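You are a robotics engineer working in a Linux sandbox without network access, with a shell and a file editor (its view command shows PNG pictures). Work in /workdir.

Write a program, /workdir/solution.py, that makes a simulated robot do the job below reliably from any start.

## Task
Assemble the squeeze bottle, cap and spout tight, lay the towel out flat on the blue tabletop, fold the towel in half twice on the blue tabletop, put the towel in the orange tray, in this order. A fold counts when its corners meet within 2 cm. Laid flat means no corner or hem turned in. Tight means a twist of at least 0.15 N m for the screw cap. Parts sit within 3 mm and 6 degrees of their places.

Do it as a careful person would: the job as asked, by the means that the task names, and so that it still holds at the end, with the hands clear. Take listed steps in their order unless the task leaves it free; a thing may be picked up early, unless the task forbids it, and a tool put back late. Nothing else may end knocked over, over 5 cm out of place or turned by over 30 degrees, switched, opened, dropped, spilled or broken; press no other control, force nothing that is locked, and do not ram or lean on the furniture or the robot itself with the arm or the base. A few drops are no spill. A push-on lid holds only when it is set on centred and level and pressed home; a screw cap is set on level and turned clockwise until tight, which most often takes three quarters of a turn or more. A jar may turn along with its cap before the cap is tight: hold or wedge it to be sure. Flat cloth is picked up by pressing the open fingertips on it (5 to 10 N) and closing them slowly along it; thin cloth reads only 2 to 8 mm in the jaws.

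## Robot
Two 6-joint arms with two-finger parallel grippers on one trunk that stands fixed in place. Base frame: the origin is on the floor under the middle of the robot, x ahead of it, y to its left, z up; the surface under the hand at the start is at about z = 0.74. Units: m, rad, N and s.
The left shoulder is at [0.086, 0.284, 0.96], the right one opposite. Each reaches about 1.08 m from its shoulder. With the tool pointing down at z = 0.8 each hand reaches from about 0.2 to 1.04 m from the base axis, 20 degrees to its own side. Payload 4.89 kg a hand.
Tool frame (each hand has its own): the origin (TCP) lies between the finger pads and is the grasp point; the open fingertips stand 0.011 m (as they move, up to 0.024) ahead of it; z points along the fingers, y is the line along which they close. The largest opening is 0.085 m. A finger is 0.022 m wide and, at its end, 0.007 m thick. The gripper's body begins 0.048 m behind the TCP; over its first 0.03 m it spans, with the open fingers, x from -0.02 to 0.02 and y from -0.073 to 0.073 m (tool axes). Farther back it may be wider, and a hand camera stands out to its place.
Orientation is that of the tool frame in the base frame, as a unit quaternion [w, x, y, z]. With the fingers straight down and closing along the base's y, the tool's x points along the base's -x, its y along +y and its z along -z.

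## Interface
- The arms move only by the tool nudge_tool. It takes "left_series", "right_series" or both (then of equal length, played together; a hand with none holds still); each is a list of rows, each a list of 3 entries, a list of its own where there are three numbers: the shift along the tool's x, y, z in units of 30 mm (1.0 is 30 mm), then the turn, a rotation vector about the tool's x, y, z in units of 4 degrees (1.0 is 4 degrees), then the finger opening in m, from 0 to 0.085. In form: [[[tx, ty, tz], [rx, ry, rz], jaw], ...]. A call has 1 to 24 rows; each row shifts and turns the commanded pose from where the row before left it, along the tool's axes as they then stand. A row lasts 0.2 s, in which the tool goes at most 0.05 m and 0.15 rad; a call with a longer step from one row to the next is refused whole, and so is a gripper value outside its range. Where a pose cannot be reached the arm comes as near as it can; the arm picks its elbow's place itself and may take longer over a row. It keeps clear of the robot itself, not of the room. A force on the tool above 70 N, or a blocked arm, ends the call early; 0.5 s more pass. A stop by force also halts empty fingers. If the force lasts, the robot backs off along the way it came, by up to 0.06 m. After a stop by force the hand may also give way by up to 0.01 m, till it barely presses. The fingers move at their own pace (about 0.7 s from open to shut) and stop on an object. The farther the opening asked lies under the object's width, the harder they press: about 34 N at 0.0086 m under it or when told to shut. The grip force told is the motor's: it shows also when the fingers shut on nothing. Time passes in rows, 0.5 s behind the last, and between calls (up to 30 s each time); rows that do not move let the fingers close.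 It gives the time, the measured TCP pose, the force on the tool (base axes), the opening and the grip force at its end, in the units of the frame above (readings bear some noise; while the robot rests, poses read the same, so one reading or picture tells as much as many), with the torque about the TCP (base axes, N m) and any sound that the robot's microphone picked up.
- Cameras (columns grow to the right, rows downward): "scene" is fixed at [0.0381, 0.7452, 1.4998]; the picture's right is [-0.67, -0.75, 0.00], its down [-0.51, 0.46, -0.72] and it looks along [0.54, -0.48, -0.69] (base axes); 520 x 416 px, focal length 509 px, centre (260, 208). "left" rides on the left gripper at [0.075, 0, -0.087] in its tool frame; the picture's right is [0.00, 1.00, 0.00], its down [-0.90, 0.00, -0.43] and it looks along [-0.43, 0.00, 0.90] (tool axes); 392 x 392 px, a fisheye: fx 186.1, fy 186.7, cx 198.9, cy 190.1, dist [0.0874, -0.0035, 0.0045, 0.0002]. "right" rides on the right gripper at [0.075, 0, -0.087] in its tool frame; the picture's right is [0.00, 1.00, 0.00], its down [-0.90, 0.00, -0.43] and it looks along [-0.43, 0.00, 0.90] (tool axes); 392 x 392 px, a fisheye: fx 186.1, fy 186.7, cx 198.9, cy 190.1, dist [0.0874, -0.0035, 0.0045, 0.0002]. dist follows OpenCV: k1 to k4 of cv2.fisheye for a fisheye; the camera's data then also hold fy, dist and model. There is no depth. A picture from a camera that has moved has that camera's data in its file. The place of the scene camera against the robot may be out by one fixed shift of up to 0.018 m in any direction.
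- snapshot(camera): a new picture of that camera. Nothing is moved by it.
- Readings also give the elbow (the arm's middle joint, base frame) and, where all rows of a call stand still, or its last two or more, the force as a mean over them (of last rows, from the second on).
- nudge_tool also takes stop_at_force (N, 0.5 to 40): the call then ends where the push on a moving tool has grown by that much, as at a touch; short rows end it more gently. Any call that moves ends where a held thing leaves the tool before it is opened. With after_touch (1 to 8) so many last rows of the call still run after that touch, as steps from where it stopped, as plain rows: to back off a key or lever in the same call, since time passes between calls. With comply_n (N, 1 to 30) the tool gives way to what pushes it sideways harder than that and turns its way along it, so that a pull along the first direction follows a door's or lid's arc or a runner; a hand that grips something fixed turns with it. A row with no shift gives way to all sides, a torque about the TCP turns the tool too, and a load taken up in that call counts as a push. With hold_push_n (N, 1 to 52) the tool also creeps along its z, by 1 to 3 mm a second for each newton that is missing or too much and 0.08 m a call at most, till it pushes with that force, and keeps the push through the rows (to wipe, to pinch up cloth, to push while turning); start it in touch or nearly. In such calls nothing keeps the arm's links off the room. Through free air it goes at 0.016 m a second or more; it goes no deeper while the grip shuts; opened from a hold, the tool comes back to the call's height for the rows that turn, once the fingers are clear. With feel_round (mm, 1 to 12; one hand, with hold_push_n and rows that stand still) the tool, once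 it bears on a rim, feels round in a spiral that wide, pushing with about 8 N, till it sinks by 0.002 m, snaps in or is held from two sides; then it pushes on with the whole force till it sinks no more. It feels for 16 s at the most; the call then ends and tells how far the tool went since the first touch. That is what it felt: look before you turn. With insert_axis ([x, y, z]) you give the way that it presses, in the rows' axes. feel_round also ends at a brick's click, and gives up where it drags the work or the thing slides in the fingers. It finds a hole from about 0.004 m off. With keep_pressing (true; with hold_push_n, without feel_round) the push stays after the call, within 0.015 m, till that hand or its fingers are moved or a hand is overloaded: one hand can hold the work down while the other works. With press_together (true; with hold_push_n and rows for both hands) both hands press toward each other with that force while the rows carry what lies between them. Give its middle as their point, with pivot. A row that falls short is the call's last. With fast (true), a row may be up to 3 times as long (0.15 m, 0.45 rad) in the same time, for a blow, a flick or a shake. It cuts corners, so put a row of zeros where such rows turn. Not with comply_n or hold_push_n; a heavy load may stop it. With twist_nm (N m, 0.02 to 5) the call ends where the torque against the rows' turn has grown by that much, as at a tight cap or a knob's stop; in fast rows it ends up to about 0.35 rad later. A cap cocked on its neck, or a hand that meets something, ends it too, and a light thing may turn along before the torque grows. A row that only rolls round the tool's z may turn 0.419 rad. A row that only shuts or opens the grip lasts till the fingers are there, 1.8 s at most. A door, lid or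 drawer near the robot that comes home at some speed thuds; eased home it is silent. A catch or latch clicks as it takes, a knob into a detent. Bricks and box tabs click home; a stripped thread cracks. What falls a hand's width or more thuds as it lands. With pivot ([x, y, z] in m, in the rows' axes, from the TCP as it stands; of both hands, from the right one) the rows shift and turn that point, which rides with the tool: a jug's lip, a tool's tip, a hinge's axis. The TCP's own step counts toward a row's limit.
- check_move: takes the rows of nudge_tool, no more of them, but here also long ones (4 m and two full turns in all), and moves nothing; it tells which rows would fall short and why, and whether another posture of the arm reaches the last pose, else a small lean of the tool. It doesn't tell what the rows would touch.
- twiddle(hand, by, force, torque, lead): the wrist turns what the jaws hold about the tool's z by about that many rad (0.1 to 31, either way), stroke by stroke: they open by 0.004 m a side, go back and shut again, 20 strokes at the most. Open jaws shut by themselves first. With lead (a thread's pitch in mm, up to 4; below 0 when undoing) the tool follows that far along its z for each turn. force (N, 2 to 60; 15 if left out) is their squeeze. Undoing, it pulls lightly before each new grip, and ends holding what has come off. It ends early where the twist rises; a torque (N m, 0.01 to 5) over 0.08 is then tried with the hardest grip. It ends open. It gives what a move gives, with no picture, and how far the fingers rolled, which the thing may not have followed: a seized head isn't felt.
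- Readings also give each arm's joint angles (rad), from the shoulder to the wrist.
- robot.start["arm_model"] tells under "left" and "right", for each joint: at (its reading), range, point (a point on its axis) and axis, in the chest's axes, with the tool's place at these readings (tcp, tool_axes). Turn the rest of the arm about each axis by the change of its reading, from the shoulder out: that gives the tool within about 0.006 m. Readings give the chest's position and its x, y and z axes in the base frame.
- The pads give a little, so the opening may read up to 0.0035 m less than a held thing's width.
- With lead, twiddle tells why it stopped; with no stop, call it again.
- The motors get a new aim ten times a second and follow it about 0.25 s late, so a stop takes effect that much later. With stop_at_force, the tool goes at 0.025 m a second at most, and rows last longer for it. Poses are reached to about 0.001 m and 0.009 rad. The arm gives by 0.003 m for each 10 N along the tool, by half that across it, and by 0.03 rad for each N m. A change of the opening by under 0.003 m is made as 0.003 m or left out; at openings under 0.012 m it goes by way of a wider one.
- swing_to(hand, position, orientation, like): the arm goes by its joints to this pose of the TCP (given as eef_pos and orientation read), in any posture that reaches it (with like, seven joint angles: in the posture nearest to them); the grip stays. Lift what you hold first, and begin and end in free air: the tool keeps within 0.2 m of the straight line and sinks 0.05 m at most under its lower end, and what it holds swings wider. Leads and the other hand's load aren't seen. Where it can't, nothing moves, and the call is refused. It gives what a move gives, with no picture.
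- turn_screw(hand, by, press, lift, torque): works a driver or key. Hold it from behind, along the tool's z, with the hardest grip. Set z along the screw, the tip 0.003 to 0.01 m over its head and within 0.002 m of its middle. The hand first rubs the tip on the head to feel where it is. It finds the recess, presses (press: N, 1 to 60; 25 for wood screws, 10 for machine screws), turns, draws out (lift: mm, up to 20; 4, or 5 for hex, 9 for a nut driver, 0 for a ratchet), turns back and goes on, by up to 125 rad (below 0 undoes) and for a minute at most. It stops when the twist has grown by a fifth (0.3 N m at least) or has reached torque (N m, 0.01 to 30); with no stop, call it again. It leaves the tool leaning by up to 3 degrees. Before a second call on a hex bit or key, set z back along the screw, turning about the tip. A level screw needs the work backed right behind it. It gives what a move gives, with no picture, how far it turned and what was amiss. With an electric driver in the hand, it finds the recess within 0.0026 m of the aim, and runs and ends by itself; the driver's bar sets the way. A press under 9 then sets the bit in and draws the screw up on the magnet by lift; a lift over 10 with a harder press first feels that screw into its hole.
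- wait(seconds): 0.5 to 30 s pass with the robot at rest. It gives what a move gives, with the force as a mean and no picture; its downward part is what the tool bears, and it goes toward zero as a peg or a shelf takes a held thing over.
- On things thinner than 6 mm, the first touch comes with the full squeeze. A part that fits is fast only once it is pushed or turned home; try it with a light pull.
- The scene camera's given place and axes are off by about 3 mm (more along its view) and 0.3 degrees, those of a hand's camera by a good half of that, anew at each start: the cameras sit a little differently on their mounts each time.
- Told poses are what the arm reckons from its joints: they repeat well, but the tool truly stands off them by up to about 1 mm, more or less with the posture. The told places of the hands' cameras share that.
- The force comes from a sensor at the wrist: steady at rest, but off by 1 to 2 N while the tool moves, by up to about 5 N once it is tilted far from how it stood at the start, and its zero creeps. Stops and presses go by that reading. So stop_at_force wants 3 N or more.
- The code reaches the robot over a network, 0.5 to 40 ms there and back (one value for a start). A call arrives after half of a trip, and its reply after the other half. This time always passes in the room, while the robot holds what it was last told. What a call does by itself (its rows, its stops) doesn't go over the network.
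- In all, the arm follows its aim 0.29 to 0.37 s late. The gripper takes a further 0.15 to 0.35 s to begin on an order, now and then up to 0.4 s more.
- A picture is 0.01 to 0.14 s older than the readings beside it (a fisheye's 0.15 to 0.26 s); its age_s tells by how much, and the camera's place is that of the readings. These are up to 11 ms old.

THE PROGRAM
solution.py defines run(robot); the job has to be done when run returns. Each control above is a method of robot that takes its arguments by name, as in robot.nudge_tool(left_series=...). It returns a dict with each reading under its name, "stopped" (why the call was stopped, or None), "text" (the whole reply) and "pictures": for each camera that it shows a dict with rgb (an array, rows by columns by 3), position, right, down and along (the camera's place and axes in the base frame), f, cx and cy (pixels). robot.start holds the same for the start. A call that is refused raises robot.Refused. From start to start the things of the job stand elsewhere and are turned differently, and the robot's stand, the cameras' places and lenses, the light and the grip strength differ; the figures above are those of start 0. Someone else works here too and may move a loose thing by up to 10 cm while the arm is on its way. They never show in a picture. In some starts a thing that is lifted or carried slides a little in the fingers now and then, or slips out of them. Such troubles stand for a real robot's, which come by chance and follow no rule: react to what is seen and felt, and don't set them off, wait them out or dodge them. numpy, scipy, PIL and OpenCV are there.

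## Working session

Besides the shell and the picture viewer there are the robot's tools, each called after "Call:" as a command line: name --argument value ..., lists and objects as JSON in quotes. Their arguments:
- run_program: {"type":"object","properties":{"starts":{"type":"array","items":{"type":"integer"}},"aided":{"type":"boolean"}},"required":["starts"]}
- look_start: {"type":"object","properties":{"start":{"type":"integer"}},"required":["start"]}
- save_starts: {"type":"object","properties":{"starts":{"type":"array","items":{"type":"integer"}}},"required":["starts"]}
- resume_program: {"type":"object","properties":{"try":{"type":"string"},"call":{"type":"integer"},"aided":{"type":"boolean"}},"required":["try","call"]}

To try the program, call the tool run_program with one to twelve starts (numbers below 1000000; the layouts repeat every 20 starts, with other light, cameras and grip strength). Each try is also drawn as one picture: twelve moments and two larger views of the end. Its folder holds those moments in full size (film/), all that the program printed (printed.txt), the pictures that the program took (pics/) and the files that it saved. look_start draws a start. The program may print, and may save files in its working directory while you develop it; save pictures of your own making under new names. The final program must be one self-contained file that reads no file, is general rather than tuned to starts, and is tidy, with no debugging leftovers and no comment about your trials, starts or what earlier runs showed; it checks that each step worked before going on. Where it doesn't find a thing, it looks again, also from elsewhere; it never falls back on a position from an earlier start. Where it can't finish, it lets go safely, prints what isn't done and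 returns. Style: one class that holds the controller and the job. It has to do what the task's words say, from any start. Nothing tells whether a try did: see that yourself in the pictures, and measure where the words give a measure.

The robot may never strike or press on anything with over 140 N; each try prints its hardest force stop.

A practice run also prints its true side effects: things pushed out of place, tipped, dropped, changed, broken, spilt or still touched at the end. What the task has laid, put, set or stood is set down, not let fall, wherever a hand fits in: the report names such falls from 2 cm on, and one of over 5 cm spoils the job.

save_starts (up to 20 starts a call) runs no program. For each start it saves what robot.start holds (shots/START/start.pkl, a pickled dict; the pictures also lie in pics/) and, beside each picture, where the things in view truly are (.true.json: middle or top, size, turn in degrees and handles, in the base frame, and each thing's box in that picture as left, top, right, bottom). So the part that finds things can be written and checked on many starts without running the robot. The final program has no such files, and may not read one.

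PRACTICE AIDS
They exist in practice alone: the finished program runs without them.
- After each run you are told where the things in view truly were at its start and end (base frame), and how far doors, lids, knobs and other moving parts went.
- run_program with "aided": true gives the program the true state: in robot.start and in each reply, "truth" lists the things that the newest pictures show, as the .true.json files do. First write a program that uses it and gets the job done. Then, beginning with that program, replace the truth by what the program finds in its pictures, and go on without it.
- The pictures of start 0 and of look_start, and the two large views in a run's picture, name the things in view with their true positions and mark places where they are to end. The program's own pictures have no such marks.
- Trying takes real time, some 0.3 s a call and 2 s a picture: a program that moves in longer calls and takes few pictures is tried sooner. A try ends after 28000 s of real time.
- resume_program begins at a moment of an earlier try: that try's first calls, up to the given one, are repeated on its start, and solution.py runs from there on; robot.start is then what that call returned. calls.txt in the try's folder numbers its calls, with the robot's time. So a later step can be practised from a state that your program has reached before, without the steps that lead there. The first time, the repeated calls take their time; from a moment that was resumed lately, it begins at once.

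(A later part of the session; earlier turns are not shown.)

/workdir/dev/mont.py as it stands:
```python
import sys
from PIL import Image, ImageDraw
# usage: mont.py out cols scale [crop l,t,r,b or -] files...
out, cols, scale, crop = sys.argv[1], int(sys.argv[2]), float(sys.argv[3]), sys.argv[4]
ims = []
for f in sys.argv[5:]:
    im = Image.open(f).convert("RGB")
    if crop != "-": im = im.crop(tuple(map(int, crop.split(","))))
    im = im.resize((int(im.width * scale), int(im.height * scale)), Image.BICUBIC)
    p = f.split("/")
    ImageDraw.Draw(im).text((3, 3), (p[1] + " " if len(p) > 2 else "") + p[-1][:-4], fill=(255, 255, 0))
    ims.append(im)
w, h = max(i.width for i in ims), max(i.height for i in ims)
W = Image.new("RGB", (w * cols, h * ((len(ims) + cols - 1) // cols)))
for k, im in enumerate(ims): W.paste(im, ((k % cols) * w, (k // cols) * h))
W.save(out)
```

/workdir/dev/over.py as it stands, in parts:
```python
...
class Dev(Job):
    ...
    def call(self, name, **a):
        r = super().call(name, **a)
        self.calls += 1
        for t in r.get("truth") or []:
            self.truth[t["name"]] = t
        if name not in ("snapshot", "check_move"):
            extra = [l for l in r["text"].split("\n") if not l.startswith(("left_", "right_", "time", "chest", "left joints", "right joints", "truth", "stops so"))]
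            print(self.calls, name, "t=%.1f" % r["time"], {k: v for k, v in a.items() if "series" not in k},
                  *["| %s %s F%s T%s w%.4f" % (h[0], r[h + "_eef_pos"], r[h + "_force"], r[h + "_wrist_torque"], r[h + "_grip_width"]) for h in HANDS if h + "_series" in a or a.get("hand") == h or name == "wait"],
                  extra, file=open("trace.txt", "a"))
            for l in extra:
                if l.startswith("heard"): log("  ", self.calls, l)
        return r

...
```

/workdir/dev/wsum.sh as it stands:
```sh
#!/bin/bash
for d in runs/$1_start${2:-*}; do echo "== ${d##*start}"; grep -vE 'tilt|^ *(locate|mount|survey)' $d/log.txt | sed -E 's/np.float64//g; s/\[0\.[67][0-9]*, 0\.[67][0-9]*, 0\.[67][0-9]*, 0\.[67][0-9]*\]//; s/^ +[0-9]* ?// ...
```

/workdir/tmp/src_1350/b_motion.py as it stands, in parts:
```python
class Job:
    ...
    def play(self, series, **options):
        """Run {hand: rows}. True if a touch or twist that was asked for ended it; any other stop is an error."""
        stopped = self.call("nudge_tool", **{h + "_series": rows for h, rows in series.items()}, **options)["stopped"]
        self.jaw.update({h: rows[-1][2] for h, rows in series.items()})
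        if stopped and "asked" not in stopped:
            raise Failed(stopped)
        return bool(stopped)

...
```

```bash
cd /workdir; cat runs/053_*/log.txt | grep TEST | sed 's/ z .*//' | sort -k2,3; sh dev/wsum.sh 053 | grep -v TEST
```

```text
TEST 0.048 16 -0.13 w 0.0112 0.0108 take 15 15 55 23
TEST 0.048 16 0.0 w 0.0036 0.0036 take 19 19 32 31
TEST 0.048 16 0.0 w 0.0037 0.0037 take -2 -1 9 9
TEST 0.048 16 0.0 w 0.0041 0.0037 take 27 25 30 27
TEST 0.048 16 0.065 w 0.0099 0.0041 take 13 15 38 35
TEST 0.048 16 0.13 w 0.0049 0.0049 take 40 39 67 69
TEST 0.048 16 0.13 w 0.0088 0.0044 take 39 41 75 83
TEST 0.048 9 -0.065 w 0.0065 0.0043 take 21 21 37 36
TEST 0.048 9 -0.13 w 0.0037 0.0024 take 32 29 65 48
TEST 0.048 9 -0.13 w 0.0037 0.0031 take 20 18 33 38
TEST 0.048 9 -0.13 w 0.0039 0.0039 take 15 17 40 40
TEST 0.048 9 0.0 w 0.0049 0.0041 take 13 17 24 24
TEST 0.048 9 0.065 w 0.0028 0.0028 take 5 0 5 0
TEST 0.048 9 0.065 w 0.0049 0.0049 take 28 6 58 24
TEST 0.06 16 -0.065 w 0.004 0.004 take 42 41 56 54
TEST 0.06 16 -0.065 w 0.0104 0.0101 take 22 15 32 16
TEST 0.06 16 -0.065 w 0.0105 0.0099 take 44 36 58 43
TEST 0.06 16 -0.13 w 0.0064 0.0061 take 43 29 55 61
TEST 0.06 16 0.0 w 0.0044 0.004 take 31 15 48 21
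TEST 0.06 16 0.0 w 0.0066 0.0032 take 38 34 60 46
TEST 0.06 16 0.13 w 0.0049 0.0049 take 54 57 70 78
TEST 0.06 9 -0.065 w 0.004 0.004 take 32 22 42 33
TEST 0.06 9 -0.065 w 0.0112 0.0109 take 28 20 34 19
TEST 0.06 9 0.0 w 0.002 0.002 take -1 -2 3 -4
TEST 0.06 9 0.065 w 0.0099 0.0092 take 38 33 54 37
TEST 0.06 9 0.065 w 0.0099 0.0096 take 25 8 31 8
TEST 0.06 9 0.065 w 0.0104 0.0101 take 28 19 42 18
TEST 0.06 9 0.13 w 0.0087 0.0035 take 51 47 84 76
TEST 0.07 12 -0.065 w 0.0049 0.0041 take 56 52 84 79
TEST 0.07 12 -0.13 w 0.004 0.004 take 29 27 41 35
TEST 0.07 12 -0.13 w 0.0129 0.0123 take 17 17 45 46
TEST 0.07 12 0.065 w 0.0052 0.0049 take 54 51 76 58
TEST 0.07 12 0.13 w 0.0047 0.0047 take 64 75 83 92
TEST 0.07 12 0.13 w 0.0048 0.0045 take 95 79 95 83
TEST 0.07 12 0.13 w 0.0065 0.0031 take 70 69 86 65
== 220
see 2 t 2 0.28 0.804 [71,67] ;-;h-1 F;p[.23,.32];s0.029
15 t 42 0.76 0.777 ;-;h1 F;p[.23,.72];slack .97
28 t 79 0.91 0.77 ;-;h-1 T;p[.23,.2];slack .25
41 t 118 0.84 0.751 ;-;slide
52 t 141 0.99 0.749 ;folds 0 0.3205 0.4462 0.9774 0.0144;p[.32,.23]
63 t 178 0.5 0.758 [8,4] ;folds 1 0.1643 0.4546 0.9628 0.0157;p[.87]
124 t 314 0.45 0.767 [25,17] ;-;h1 F;p[.23,.23];slack .07
137 t 352 0.58 0.774 [21] ;-;h-1 F;p[.23,.23];slack .56
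150 t 392 0.96 0.763 ;-;h1 T;p[.23,.23];slack -.01
163 t 433 0.9 0.761 ;-;h-1 T;p[.23,.2];slack .03
176 t 468 0.84 0.75 ;EXC <run_path>.Stop: cap ;

== 221
see 2 t 2 0.26 0.809 [93,30] ;-;h-1 F;p[0.0,.81];p[0.0,.81];p[0.0,.81];mishap the towel is not in the fingers
12 t 41 0.29 0.794 [100,53] ;-;h-1 F;p[.84,.45];mishap stopped in row 4 (left hand): the held thing left the tool; the commanded pose is now the measu
28 t 84 0.26 0.805 [83] ;-;h-1 F;p[.6,.51];s0.070
42 t 125 0.59 0.77 ;-;h1 F;p[.63,.12];s0.095;mishap the towel is not in the fingers
57 t 174 0.33 0.791 [97] ;-;h-1 F;p[.81,.21];s0.068
69 t 211 0.57 0.776 ;-;h1 F;p[.24,.24];s0.056
83 t 256 0.78 0.773 ;-;h-1 F;p[.21,.24];slack .95
95 t 292 0.91 0.771 ;-;h1 F;p[.51,.24];s0.014
109 t 338 0.88 0.762 ;EXC <run_path>.Stop: cap ;

== 222
see 2 t 2 0.29 0.804 [73] ;-;h-1 F;p[.24,.44];s0.034
15 t 52 0.76 0.771 ;-;h1 T;p[.2,.28];slack .33
28 t 108 0.9 0.765 ;-;h-1 T;p[.24,.2];slack -.07
41 t 152 0.85 0.745 ;-;slide
52 t 175 1.0 0.745 ;folds 0 0.323 0.449 0.9748 0.0116;p[.24,.28]
63 t 213 0.5 0.756 [5,7] ;folds 1 0.1656 0.456 0.9583 0.0137;p[.88]
123 t 344 0.46 0.763 [33,6] ;-;h1 F;p[.24,.32];slack .22
136 t 392 0.55 0.775 [29] ;-;h-1 F;p[.2,.32];s0.028
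149 t 437 0.86 0.77 ;-;h1 T;p[.2,.2];slack .03
162 t 480 0.91 0.767 ;EXC <run_path>.Stop: cap ;

== 226
see 2 t 2 0.3 0.804 [81,80] 
4 t 4 0.3 0.804 [81,80] ;-;h-1 F;p[.21,.73];mishap stopped in row 5 (right hand): the held thing left the tool; the commanded pose is now the measured
20 t 49 0.26 0.801 [58] ;-;h-1 F;p[.32,.35];s0.075
34 t 86 0.59 0.776 ;-;h-1 F;p[.24,0.0];p[.24,.84];mishap stopped in row 4 (right hand): the held thing left the tool; the commanded pose is now the me
54 t 144 0.26 0.787 [44] ;-;h1 F;p[.56,.46];s0.050
69 t 193 0.59 0.772 ;-;h-1 F;p[.24,.21];s0.044
83 t 235 0.82 0.769 ;-;h1 F;p[.24,.24];s0.025
96 t 278 0.93 0.757 ;-;h-1 T;p[.24,.21];slack -.1
111 t 319 0.82 0.756 ;-;slide
122 t 341 0.99 0.755 ;EXC <run_path>.Stop: cap ;

== 228
see 2 t 2 0.27 0.804 [85] 
4 t 4 0.27 0.804 [85] ;-;h-1 F;p[.2,.36];s0.067
16 t 42 0.63 0.772 ;-;h1 F;p[.53,.25];s0.036
30 t 85 0.93 0.76 ;-;h-1 F;p[.25,.2];s0.010
44 t 128 0.89 0.769 ;-;h1 T;p[.25,.28];slack -.22
57 t 169 0.89 0.767 ;-;h-1 T;p[.25,.25];slack .12
72 t 212 0.84 0.746 ;-;slide
81 t 233 1.0 0.747 ;folds 0 0.3185 0.446 0.9723 0.0117;p[.25,.25]
92 t 266 0.5 0.755 [8,7] ;folds 1 0.1646 0.453 0.9532 0.0152;p[.48]
153 t 378 0.46 0.768 [11,34] ;-;h1 F;p[.39,.2];slack .14
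166 t 425 0.88 0.754 ;-;h-1 T;p[.25,.25];slack .52
179 t 464 0.83 0.747 ;-;slide
188 t 485 1.0 0.752 ;folds 0 0.32 0.445 0.9701 .89;p[.31,.28]
201 t 525 0.5 0.763 [17,6] ;EXC <run_path>.Stop: cap ;

== 231
see 2 t 2 0.23 0.806 [89,81] ;-;h-1 F;mishap stopped in row 13 (right hand): the force on the tool passed its limit at 70 N (the readings are from aft
10 t 24 0.27 0.785 [83,79] ;-;h-1 F;p[.32,.5];s0.034
23 t 66 0.65 0.784 ;-;h1 F;p[.25,.25];s0.019
38 t 112 0.86 0.772 ;-;h-1 F;p[.4,.25];s0.015
50 t 153 0.91 0.756 ;-;h1 F right;p[.25,.32];s0.065
64 t 201 0.79 0.771 ;-;h-1 F;p[.22,.25];s0.012
78 t 239 0.85 0.768 ;-;h1 F;p[.32,.32];s0.016
90 t 278 0.8 0.769 ;-;h1 F left;p[.29,.29];s0.065
105 t 319 0.75 0.771 ;-;h-1 F;p[.25,.25];s0.013
117 t 354 0.88 0.768 ;EXC <run_path>.Stop: cap ;

== 232
see 2 t 3 0.3 0.8 [72] 
4 t 6 0.3 0.8 [72] ;-;h-1 F;p[0.0,.38];p[.24,.24];s0.016
18 t 60 0.76 0.769 ;-;h1 F;p[.24,.24];s0.010
33 t 101 0.97 0.754 ;-;h-1 T;p[.24,.24];slack -.07
46 t 141 0.84 0.748 ;-;slide
55 t 162 1.0 0.747 ;folds 0 0.321 0.447 0.9824 .96;p[.24,.24]
66 t 195 0.51 0.755 [8,7] ;folds 1 0.1647 0.458 0.9598 0.0133;p[.49]
129 t 308 0.46 0.769 [67,23] ;-;h1 F;p[.63,0.0];p[.63,.49];slack .9
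143 t 363 0.59 0.767 [21] ;-;h-1 F;p[.24,.24];s0.036
156 t 404 0.65 0.781 ;-;h1 F;p[.24,.1];s-0.037
169 t 442 0.55 0.773 ;EXC <run_path>.Stop: cap ;

== 233
see 2 t 2 0.26 0.8 [93,67] 
4 t 4 0.26 0.8 [93,67] ;-;h-1 F;p[.11,.68];s0.02;mishap stopped in row 7 (left hand): the held thing left the tool; the commanded pose is now the meas
21 t 59 0.25 0.792 [41] ;-;h1 F;p[.73,.68];mishap stopped in row 5 (left hand): the held thing left the tool; the commanded pose is now the measured o
37 t 104 0.28 0.795 ;-;h1 F;p[.55,.77];s-0.036
51 t 154 0.53 0.78 ;-;h-1 F;p[.24,.35];s0.026
65 t 191 0.67 0.78 ;-;h1 F;p[.24,.2];s0.083
78 t 230 0.68 0.769 ;-;h-1 F;p[.24,.24];slack .87
91 t 270 0.9 0.769 ;-;h1 T;p[.24,.24];slack -.08
104 t 315 0.8 0.751 ;-;slide
115 t 338 1.0 0.751 ;EXC <run_path>.Stop: cap ;

== 236
see 2 t 2 0.27 0.805 [77,74] ;-;h-1 F;p[.08,.61];p[.42,.61];s0.061
15 t 54 0.76 0.775 ;-;h1 F;p[.61,.34];s0.040
29 t 100 0.89 0.762 ;-;h-1 F;p[.23,.19];s0.017
41 t 141 0.9 0.768 ;-;h1 F left;p[.23,.23];s0.055
54 t 183 0.78 0.775 ;-;h-1 F;p[.23,.19];s-0.033
66 t 217 0.54 0.775 ;-;h1 F;p[.27,.34];s0.044
80 t 259 0.83 0.766 ;-;h1 F;mishap stopped in row 12 (left hand): the held thing left the tool; the commanded pose is now the measured one
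87 t 283 0.84 0.761 ;-;h1 F;p[.23,.23];s0.015
102 t 332 0.9 0.769 ;EXC <run_path>.Stop: cap ;

== 238
see 2 t 2 0.28 0.807 [77,58] ;-;h-1 F;p[0.0,.17];p[.54,.17];s0.039
16 t 62 0.7 0.775 ;-;h1 F;p[.2,.24];s0.025
29 t 109 0.95 0.76 ;-;h-1 T;p[.24,.24];slack -.1
42 t 153 0.84 0.748 ;-;slide
51 t 173 0.84 0.748 ;-;slide
60 t 194 0.99 0.747 ;folds 0 0.3233 0.4457 0.9732 .83;p[.24,.24]
73 t 227 0.5 0.755 [7,10] ;folds 1 0.1672 0.4553 0.9525 0.0117;p[.65]
133 t 355 0.46 0.765 [23,29] ;-;h1 F;p[.27,.2];slack -.85
146 t 400 0.57 0.771 [25] ;-;h-1 F;p[.2,.24];s0.108
160 t 436 0.62 0.79 ;-;h1 F;p[.2,.2];s0.118
174 t 479 0.51 0.776 [68] ;-;h-1 F;p[.2,.2];s0.035
188 t 524 0.81 0.77 ;EXC <run_path>.Stop: cap ;

== 240
see 2 t 2 0.28 0.804 [71,67] ;-;h-1 F;p[.23,.4];s0.016
15 t 49 0.72 0.784 ;-;h1 F;p[.23,.23];s0.012
29 t 97 0.9 0.764 ;-;h-1 T;p[.23,.23];slack -.09
42 t 137 0.85 0.748 ;-;slide
51 t 157 1.0 0.746 ;folds 0 0.3255 0.4503 0.9804 0.0105;p[.23,.23]
62 t 188 0.5 0.755 [7,8] ;folds 1 0.1692 0.4621 0.9555 0.014;p[.49]
123 t 326 0.47 0.766 [15,23] ;-;h1 F;p[.65,.23];slack .14
138 t 372 0.55 0.763 [30] ;-;h-1 F;p[.32,.23];s0.052
151 t 417 0.57 0.77 ;-;h1 F;p[.29,.32];s0.085
166 t 461 0.68 0.772 ;EXC <run_path>.Stop: cap ;

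== 242
see 2 t 2 0.29 0.804 [73] ;-;h-1 F;p[.31,.37];s0.038
17 t 54 0.82 0.775 ;-;h1 T;p[.19,.19];slack -.19
32 t 113 0.88 0.771 ;-;h-1 T;p[.19,.19];slack .07
47 t 160 0.84 0.745 ;-;slide
58 t 183 1.0 0.745 ;folds 0 0.324 0.451 0.9792 .92;p[.28,.28]
69 t 225 0.51 0.755 [5,5] ;folds 1 0.1675 0.4571 0.9555 0.0127;p[.47]
130 t 349 0.45 0.769 [9,18] ;-;h1 F;p[.25,.19];slack -.56
145 t 391 0.9 0.75 ;-;h-1 T;p[.19,.19];slack -.27
158 t 437 0.85 0.745 ;-;slide
169 t 460 1.0 0.745 ;folds 0 0.3256 0.4491 0.9834 .83;p[.28,.28]
182 t 508 0.5 0.755 [6,3] ;EXC <run_path>.Stop: cap ;
```

```bash
cd /workdir; grep -H -B2 'left the tool\|passed its limit' runs/053*/trace.txt | sed -E 's/T\[[^]]*\]//g; s/runs.053_start//; s/trace.txt//; s/nudge_tool//; s/; the commanded.*//' | cut -c1-260; python3 dev/mont.py tmp/a.png 7 0.42 40,0,580,410 runs/053_start231/m*.png runs/053_start236/m*.png runs/053_start221/m*.png runs/053_start233/m*.png
```

```text
221/-16  t=50.6 {'stop_at_force': 5} | l [0.6161, 0.0533, 0.7688] F[-0.6, 1.2, 0.6]  w0.0351 | r [0.6058, -0.1048, 0.7693] F[-1.2, -0.5, 4.2]  w0.0348 []
221/-17  t=60.1 {'hold_push_n': 3} | l [0.6164, 0.0525, 0.7677] F[-0.5, 0.6, 3.0]  w0.0084 | r [0.6054, -0.1046, 0.7699] F[-0.8, 0.3, 3.2]  w0.0045 []
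221/:18  t=61.5 {} | l [0.6153, 0.0482, 0.8446] F[0.3, 0.7, -0.7]  w0.0000 | r [0.6054, -0.1084, 0.8474] F[-1.7, 0.3, 0.2]  w0.0027 ['stopped in row 4 (left hand): the held thing left the tool
--
222/-73  t=231.0 {} | r [0.472, 0.1189, 0.7719] F[0.1, -0.6, 5.9]  w0.0044 []
222/-74  t=235.5 {'hold_push_n': 16} | r [0.4729, 0.1198, 0.7632] F[-3.8, 0.2, 14.6]  w0.0536 []
222/:75  t=236.8 {} | r [0.4729, 0.1183, 0.8039] F[0.1, 0.7, -0.5]  w0.0524 ['stopped in row 3 (right hand): the held thing left the tool
--
226/-8  t=13.9 {'stop_at_force': 5} | l [0.6488, 0.0961, 0.7686] F[0.1, -0.4, 0.3]  w0.0353 | r [0.6623, -0.1454, 0.7706] F[-0.5, -0.1, 2.5]  w0.0357 ["stopped in row 5 (right hand): the force on the tool changed by as much as was asked
226/-9  t=24.0 {'hold_push_n': 3} | l [0.649, 0.0962, 0.7663] F[0.4, 0.1, 2.9]  w0.0021 | r [0.6622, -0.1453, 0.7739] F[0.2, 0.4, 3.0]  w0.0073 []
226/:10  t=25.6 {} | l [0.6275, 0.0747, 0.8717] F[-0.2, -0.3, -0.1]  w0.0021 | r [0.638, -0.1651, 0.8775] F[0.4, 0.5, -0.7]  w0.0000 ['stopped in row 5 (right hand): the held thing left the tool
--
226/-41  t=104.0 {'hold_push_n': 3} | l [0.4114, -0.2424, 0.7673] F[-0.1, -0.1, 2.8]  w0.0024 | r [0.6584, -0.2474, 0.7664] F[0.0, -0.8, 2.8]  w0.0000 []
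226/-42  t=115.9 {'hold_push_n': 7} | r [0.6587, -0.2469, 0.767] F[0.0, 1.2, 7.2]  w0.0084 []
226/:43  t=117.2 {} | l [0.4299, -0.2109, 0.8477] F[0.0, -0.4, 0.4]  w0.0024 | r [0.6454, -0.2454, 0.8457] F[0.6, 0.0, -0.6]  w0.0000 ['stopped in row 4 (right hand): the held thing left the tool
--
231/-3  t=8.0 {} | l [0.6172, 0.1934, 0.7891] F[-0.4, 0.2, 0.4]  w0.0349 | r [0.5916, 0.0546, 0.7893] F[-0.1, 0.3, -1.1]  w0.0353 []
231/-4  t=9.7 {'stop_at_force': 5} | l [0.618, 0.1937, 0.7686] F[0.1, 0.2, 1.7]  w0.0349 | r [0.5917, 0.0547, 0.7683] F[-0.6, 0.3, 1.0]  w0.0353 []
231/:5  t=15.2 {'hold_push_n': 3} | l [0.6183, 0.1939, 0.7694] F[0.3, 0.4, 1.1]  w0.0076 | r [0.592, 0.0539, 0.7682] F[0.8, 1.1, 2.4]  w0.0050 ['stopped in row 13 (right hand): the force on the tool passed its limit at 70 N (the readings are from after the sto
--
232/-124  t=300.9 {} | r [0.5329, 0.0231, 0.7704] F[0.6, 0.5, 4.2]  w0.0032 []
232/-125  t=303.8 {'hold_push_n': 16} | r [0.5343, 0.0236, 0.7605] F[-2.4, 0.2, 13.3]  w0.0668 []
232/:126  t=304.9 {} | r [0.5341, 0.0234, 0.8041] F[1.0, 0.6, 0.0]  w0.0644 ['stopped in row 3 (right hand): the held thing left the tool
--
233/-10  t=31.4 {'stop_at_force': 3} | l [0.6106, 0.0875, 1.0639] F[0.2, 0.2, -0.4]  w0.0009 | r [0.6106, -0.212, 1.0645] F[-0.1, 0.3, 0.4]  w0.0020 []
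233/-11  t=33.8 {'stop_at_force': 3} | l [0.6097, 0.1074, 1.0644] F[-0.6, -1.3, 0.2]  w0.0009 | r [0.6097, -0.2336, 1.063] F[0.1, 1.9, 0.1]  w0.0020 ["stopped in row 9 (left hand): the force on the tool changed by as much as was asked
233/:12  t=35.7 {} | l [0.7396, 0.1064, 1.0589] F[-1.1, -0.2, -0.2]  w0.0000 | r [0.7397, -0.231, 1.059] F[-0.4, -0.1, 0.1]  w0.0020 ['stopped in row 7 (left hand): the held thing left the tool
--
233/-25  t=68.5 {'stop_at_force': 5} | l [0.6435, -0.0033, 0.7682] F[-0.8, 0.6, 1.0]  w0.0348 | r [0.6145, -0.2421, 0.7682] F[0.2, 0.3, 1.3]  w0.0352 []
233/-26  t=77.7 {'hold_push_n': 3} | l [0.6428, -0.0033, 0.7683] F[-1.0, 0.4, 3.5]  w0.0073 | r [0.615, -0.2413, 0.7687] F[-0.1, -0.1, 3.3]  w0.0068 []
233/:27  t=79.2 {} | l [0.634, 0.0121, 0.8862] F[0.2, 0.5, 0.4]  w0.0000 | r [0.6136, -0.2242, 0.8871] F[0.6, 0.0, -0.5]  w0.0035 ['stopped in row 5 (left hand): the held thing left the tool
--
236/-81  t=264.1 {} | l [0.5895, 0.1797, 0.7892] F[0.6, -1.3, -0.2]  w0.0357 | r [0.5527, -0.1713, 0.7882] F[0.2, 0.2, 0.3]  w0.0350 []
236/-82  t=265.8 {'stop_at_force': 5} | l [0.5885, 0.1813, 0.7685] F[1.1, -0.8, -0.2]  w0.0357 | r [0.5547, -0.1715, 0.7686] F[0.0, 0.5, 0.1]  w0.0350 []
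236/:83  t=275.3 {'hold_push_n': 3} | l [0.588, 0.1808, 0.7662] F[0.6, -0.5, 0.6]  w0.0046 | r [0.5546, -0.1708, 0.7672] F[-0.2, 0.3, 1.3]  w0.0091 ['stopped in row 12 (left hand): the held thing left the tool
--
238/-115  t=313.4 {} | r [0.4983, -0.0928, 0.7692] F[-0.4, 0.0, 1.4]  w0.0099 []
238/-116  t=316.4 {'hold_push_n': 16} | r [0.5002, -0.0927, 0.7599] F[-3.0, -0.6, 13.7]  w0.0663 []
238/:117  t=317.5 {} | r [0.5005, -0.0935, 0.8006] F[-0.5, 0.0, -0.5]  w0.0649 ['stopped in row 3 (right hand): the held thing left the tool
--
240/-72  t=205.1 {} | r [0.4715, 0.1671, 0.77] F[-0.4, -0.4, 4.3]  w0.0049 []
240/-73  t=223.3 {'hold_push_n': 16} | r [0.4738, 0.1677, 0.7603] F[-2.8, -2.5, 16.0]  w0.0664 []
240/:74  t=224.4 {} | r [0.4735, 0.1677, 0.8026] F[0.1, -0.2, 0.5]  w0.0644 ['stopped in row 3 (right hand): the held thing left the tool
--
240/-85  t=241.6 {} | r [0.4575, -0.0807, 0.7685] F[0.2, 0.3, 1.8]  w0.0108 []
240/-86  t=254.2 {'hold_push_n': 16} | r [0.4592, -0.08, 0.7622] F[-0.9, -0.5, 12.8]  w0.0553 []
240/:87  t=255.3 {} | r [0.4586, -0.081, 0.8037] F[-0.4, -0.5, 0.2]  w0.0500 ['stopped in row 3 (right hand): the held thing left the tool
--
242/-125  t=334.3 {} | r [0.4428, 0.0351, 0.7682] F[0.6, 0.8, 1.3]  w0.0037 []
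242/-126  t=344.0 {'hold_push_n': 16} | r [0.4439, 0.0357, 0.7632] F[-0.3, -0.3, 14.5]  w0.0533 []
242/:127  t=345.2 {} | r [0.444, 0.035, 0.8065] F[0.3, 0.7, -0.6]  w0.0524 ['stopped in row 3 (right hand): the held thing left the tool
```

View /workdir/tmp/a.png

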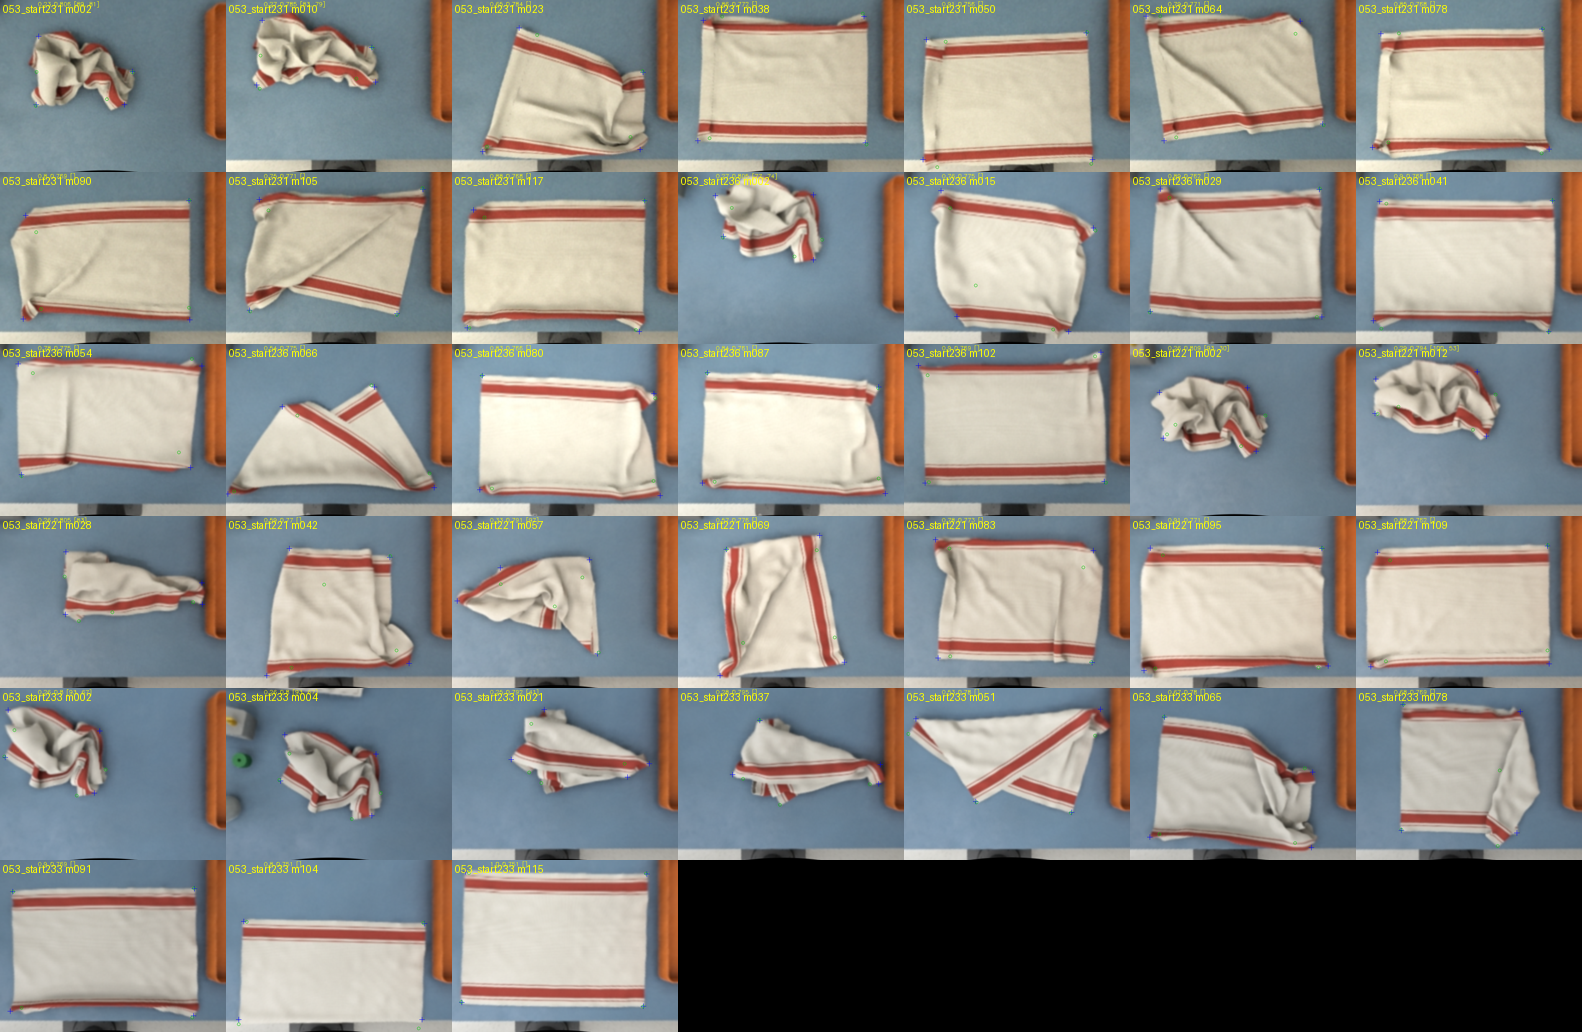

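```bash
cd /workdir; wc -l src/*.py dev/*.py | tail -60; ls runs | tail -15
```

```text
   507 src/a_head.py
   143 src/b_motion.py
   141 src/c_survey.py
   347 src/d_bottle.py
   319 src/e_towel.py
    28 src/f_run.py
   226 dev/base.py
    18 dev/bt.py
    10 dev/data.py
    20 dev/e1.py
    40 dev/e2.py
    20 dev/e3.py
    26 dev/e4.py
    17 dev/e5.py
    46 dev/e6.py
    25 dev/e7.py
    33 dev/f1.py
    16 dev/mont.py
    89 dev/over.py
    16 dev/tflat.py
    12 dev/tfold.py
    35 dev/tlying.py
    23 dev/tshoulder.py
    10 dev/tspot.py
    19 dev/tspots.py
    20 dev/tstripe.py
    17 dev/tsurvey.py
    15 dev/ttop.py
    54 dev/tw.py
    16 dev/v1.py
    21 dev/v2.py
   126 dev/w1.py
    29 dev/w2.py
    31 dev/w3.py
    59 dev/w4.py
    21 dev/x1.py
    34 dev/x2.py
    66 dev/x3.py
    29 dev/x4.py
    83 dev/x5.py
    45 dev/x6.py
    13 dev/x7.py
    29 dev/y1.py
    40 dev/y10.py
    20 dev/y11.py
    25 dev/y12.py
    13 dev/y2.py
    17 dev/y3.py
    33 dev/y4.py
    29 dev/y5.py
    23 dev/y6.py
    27 dev/y7.py
    29 dev/y8.py
    50 dev/y9.py
    31 dev/z1.py
    46 dev/z2.py
    53 dev/z3.py
  3330 total
050_start211
051_start116
052_start200
053_start220
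053_start221
053_start222
053_start226
053_start228
053_start231
053_start232
053_start233
053_start236
053_start238
053_start240
053_start242
```

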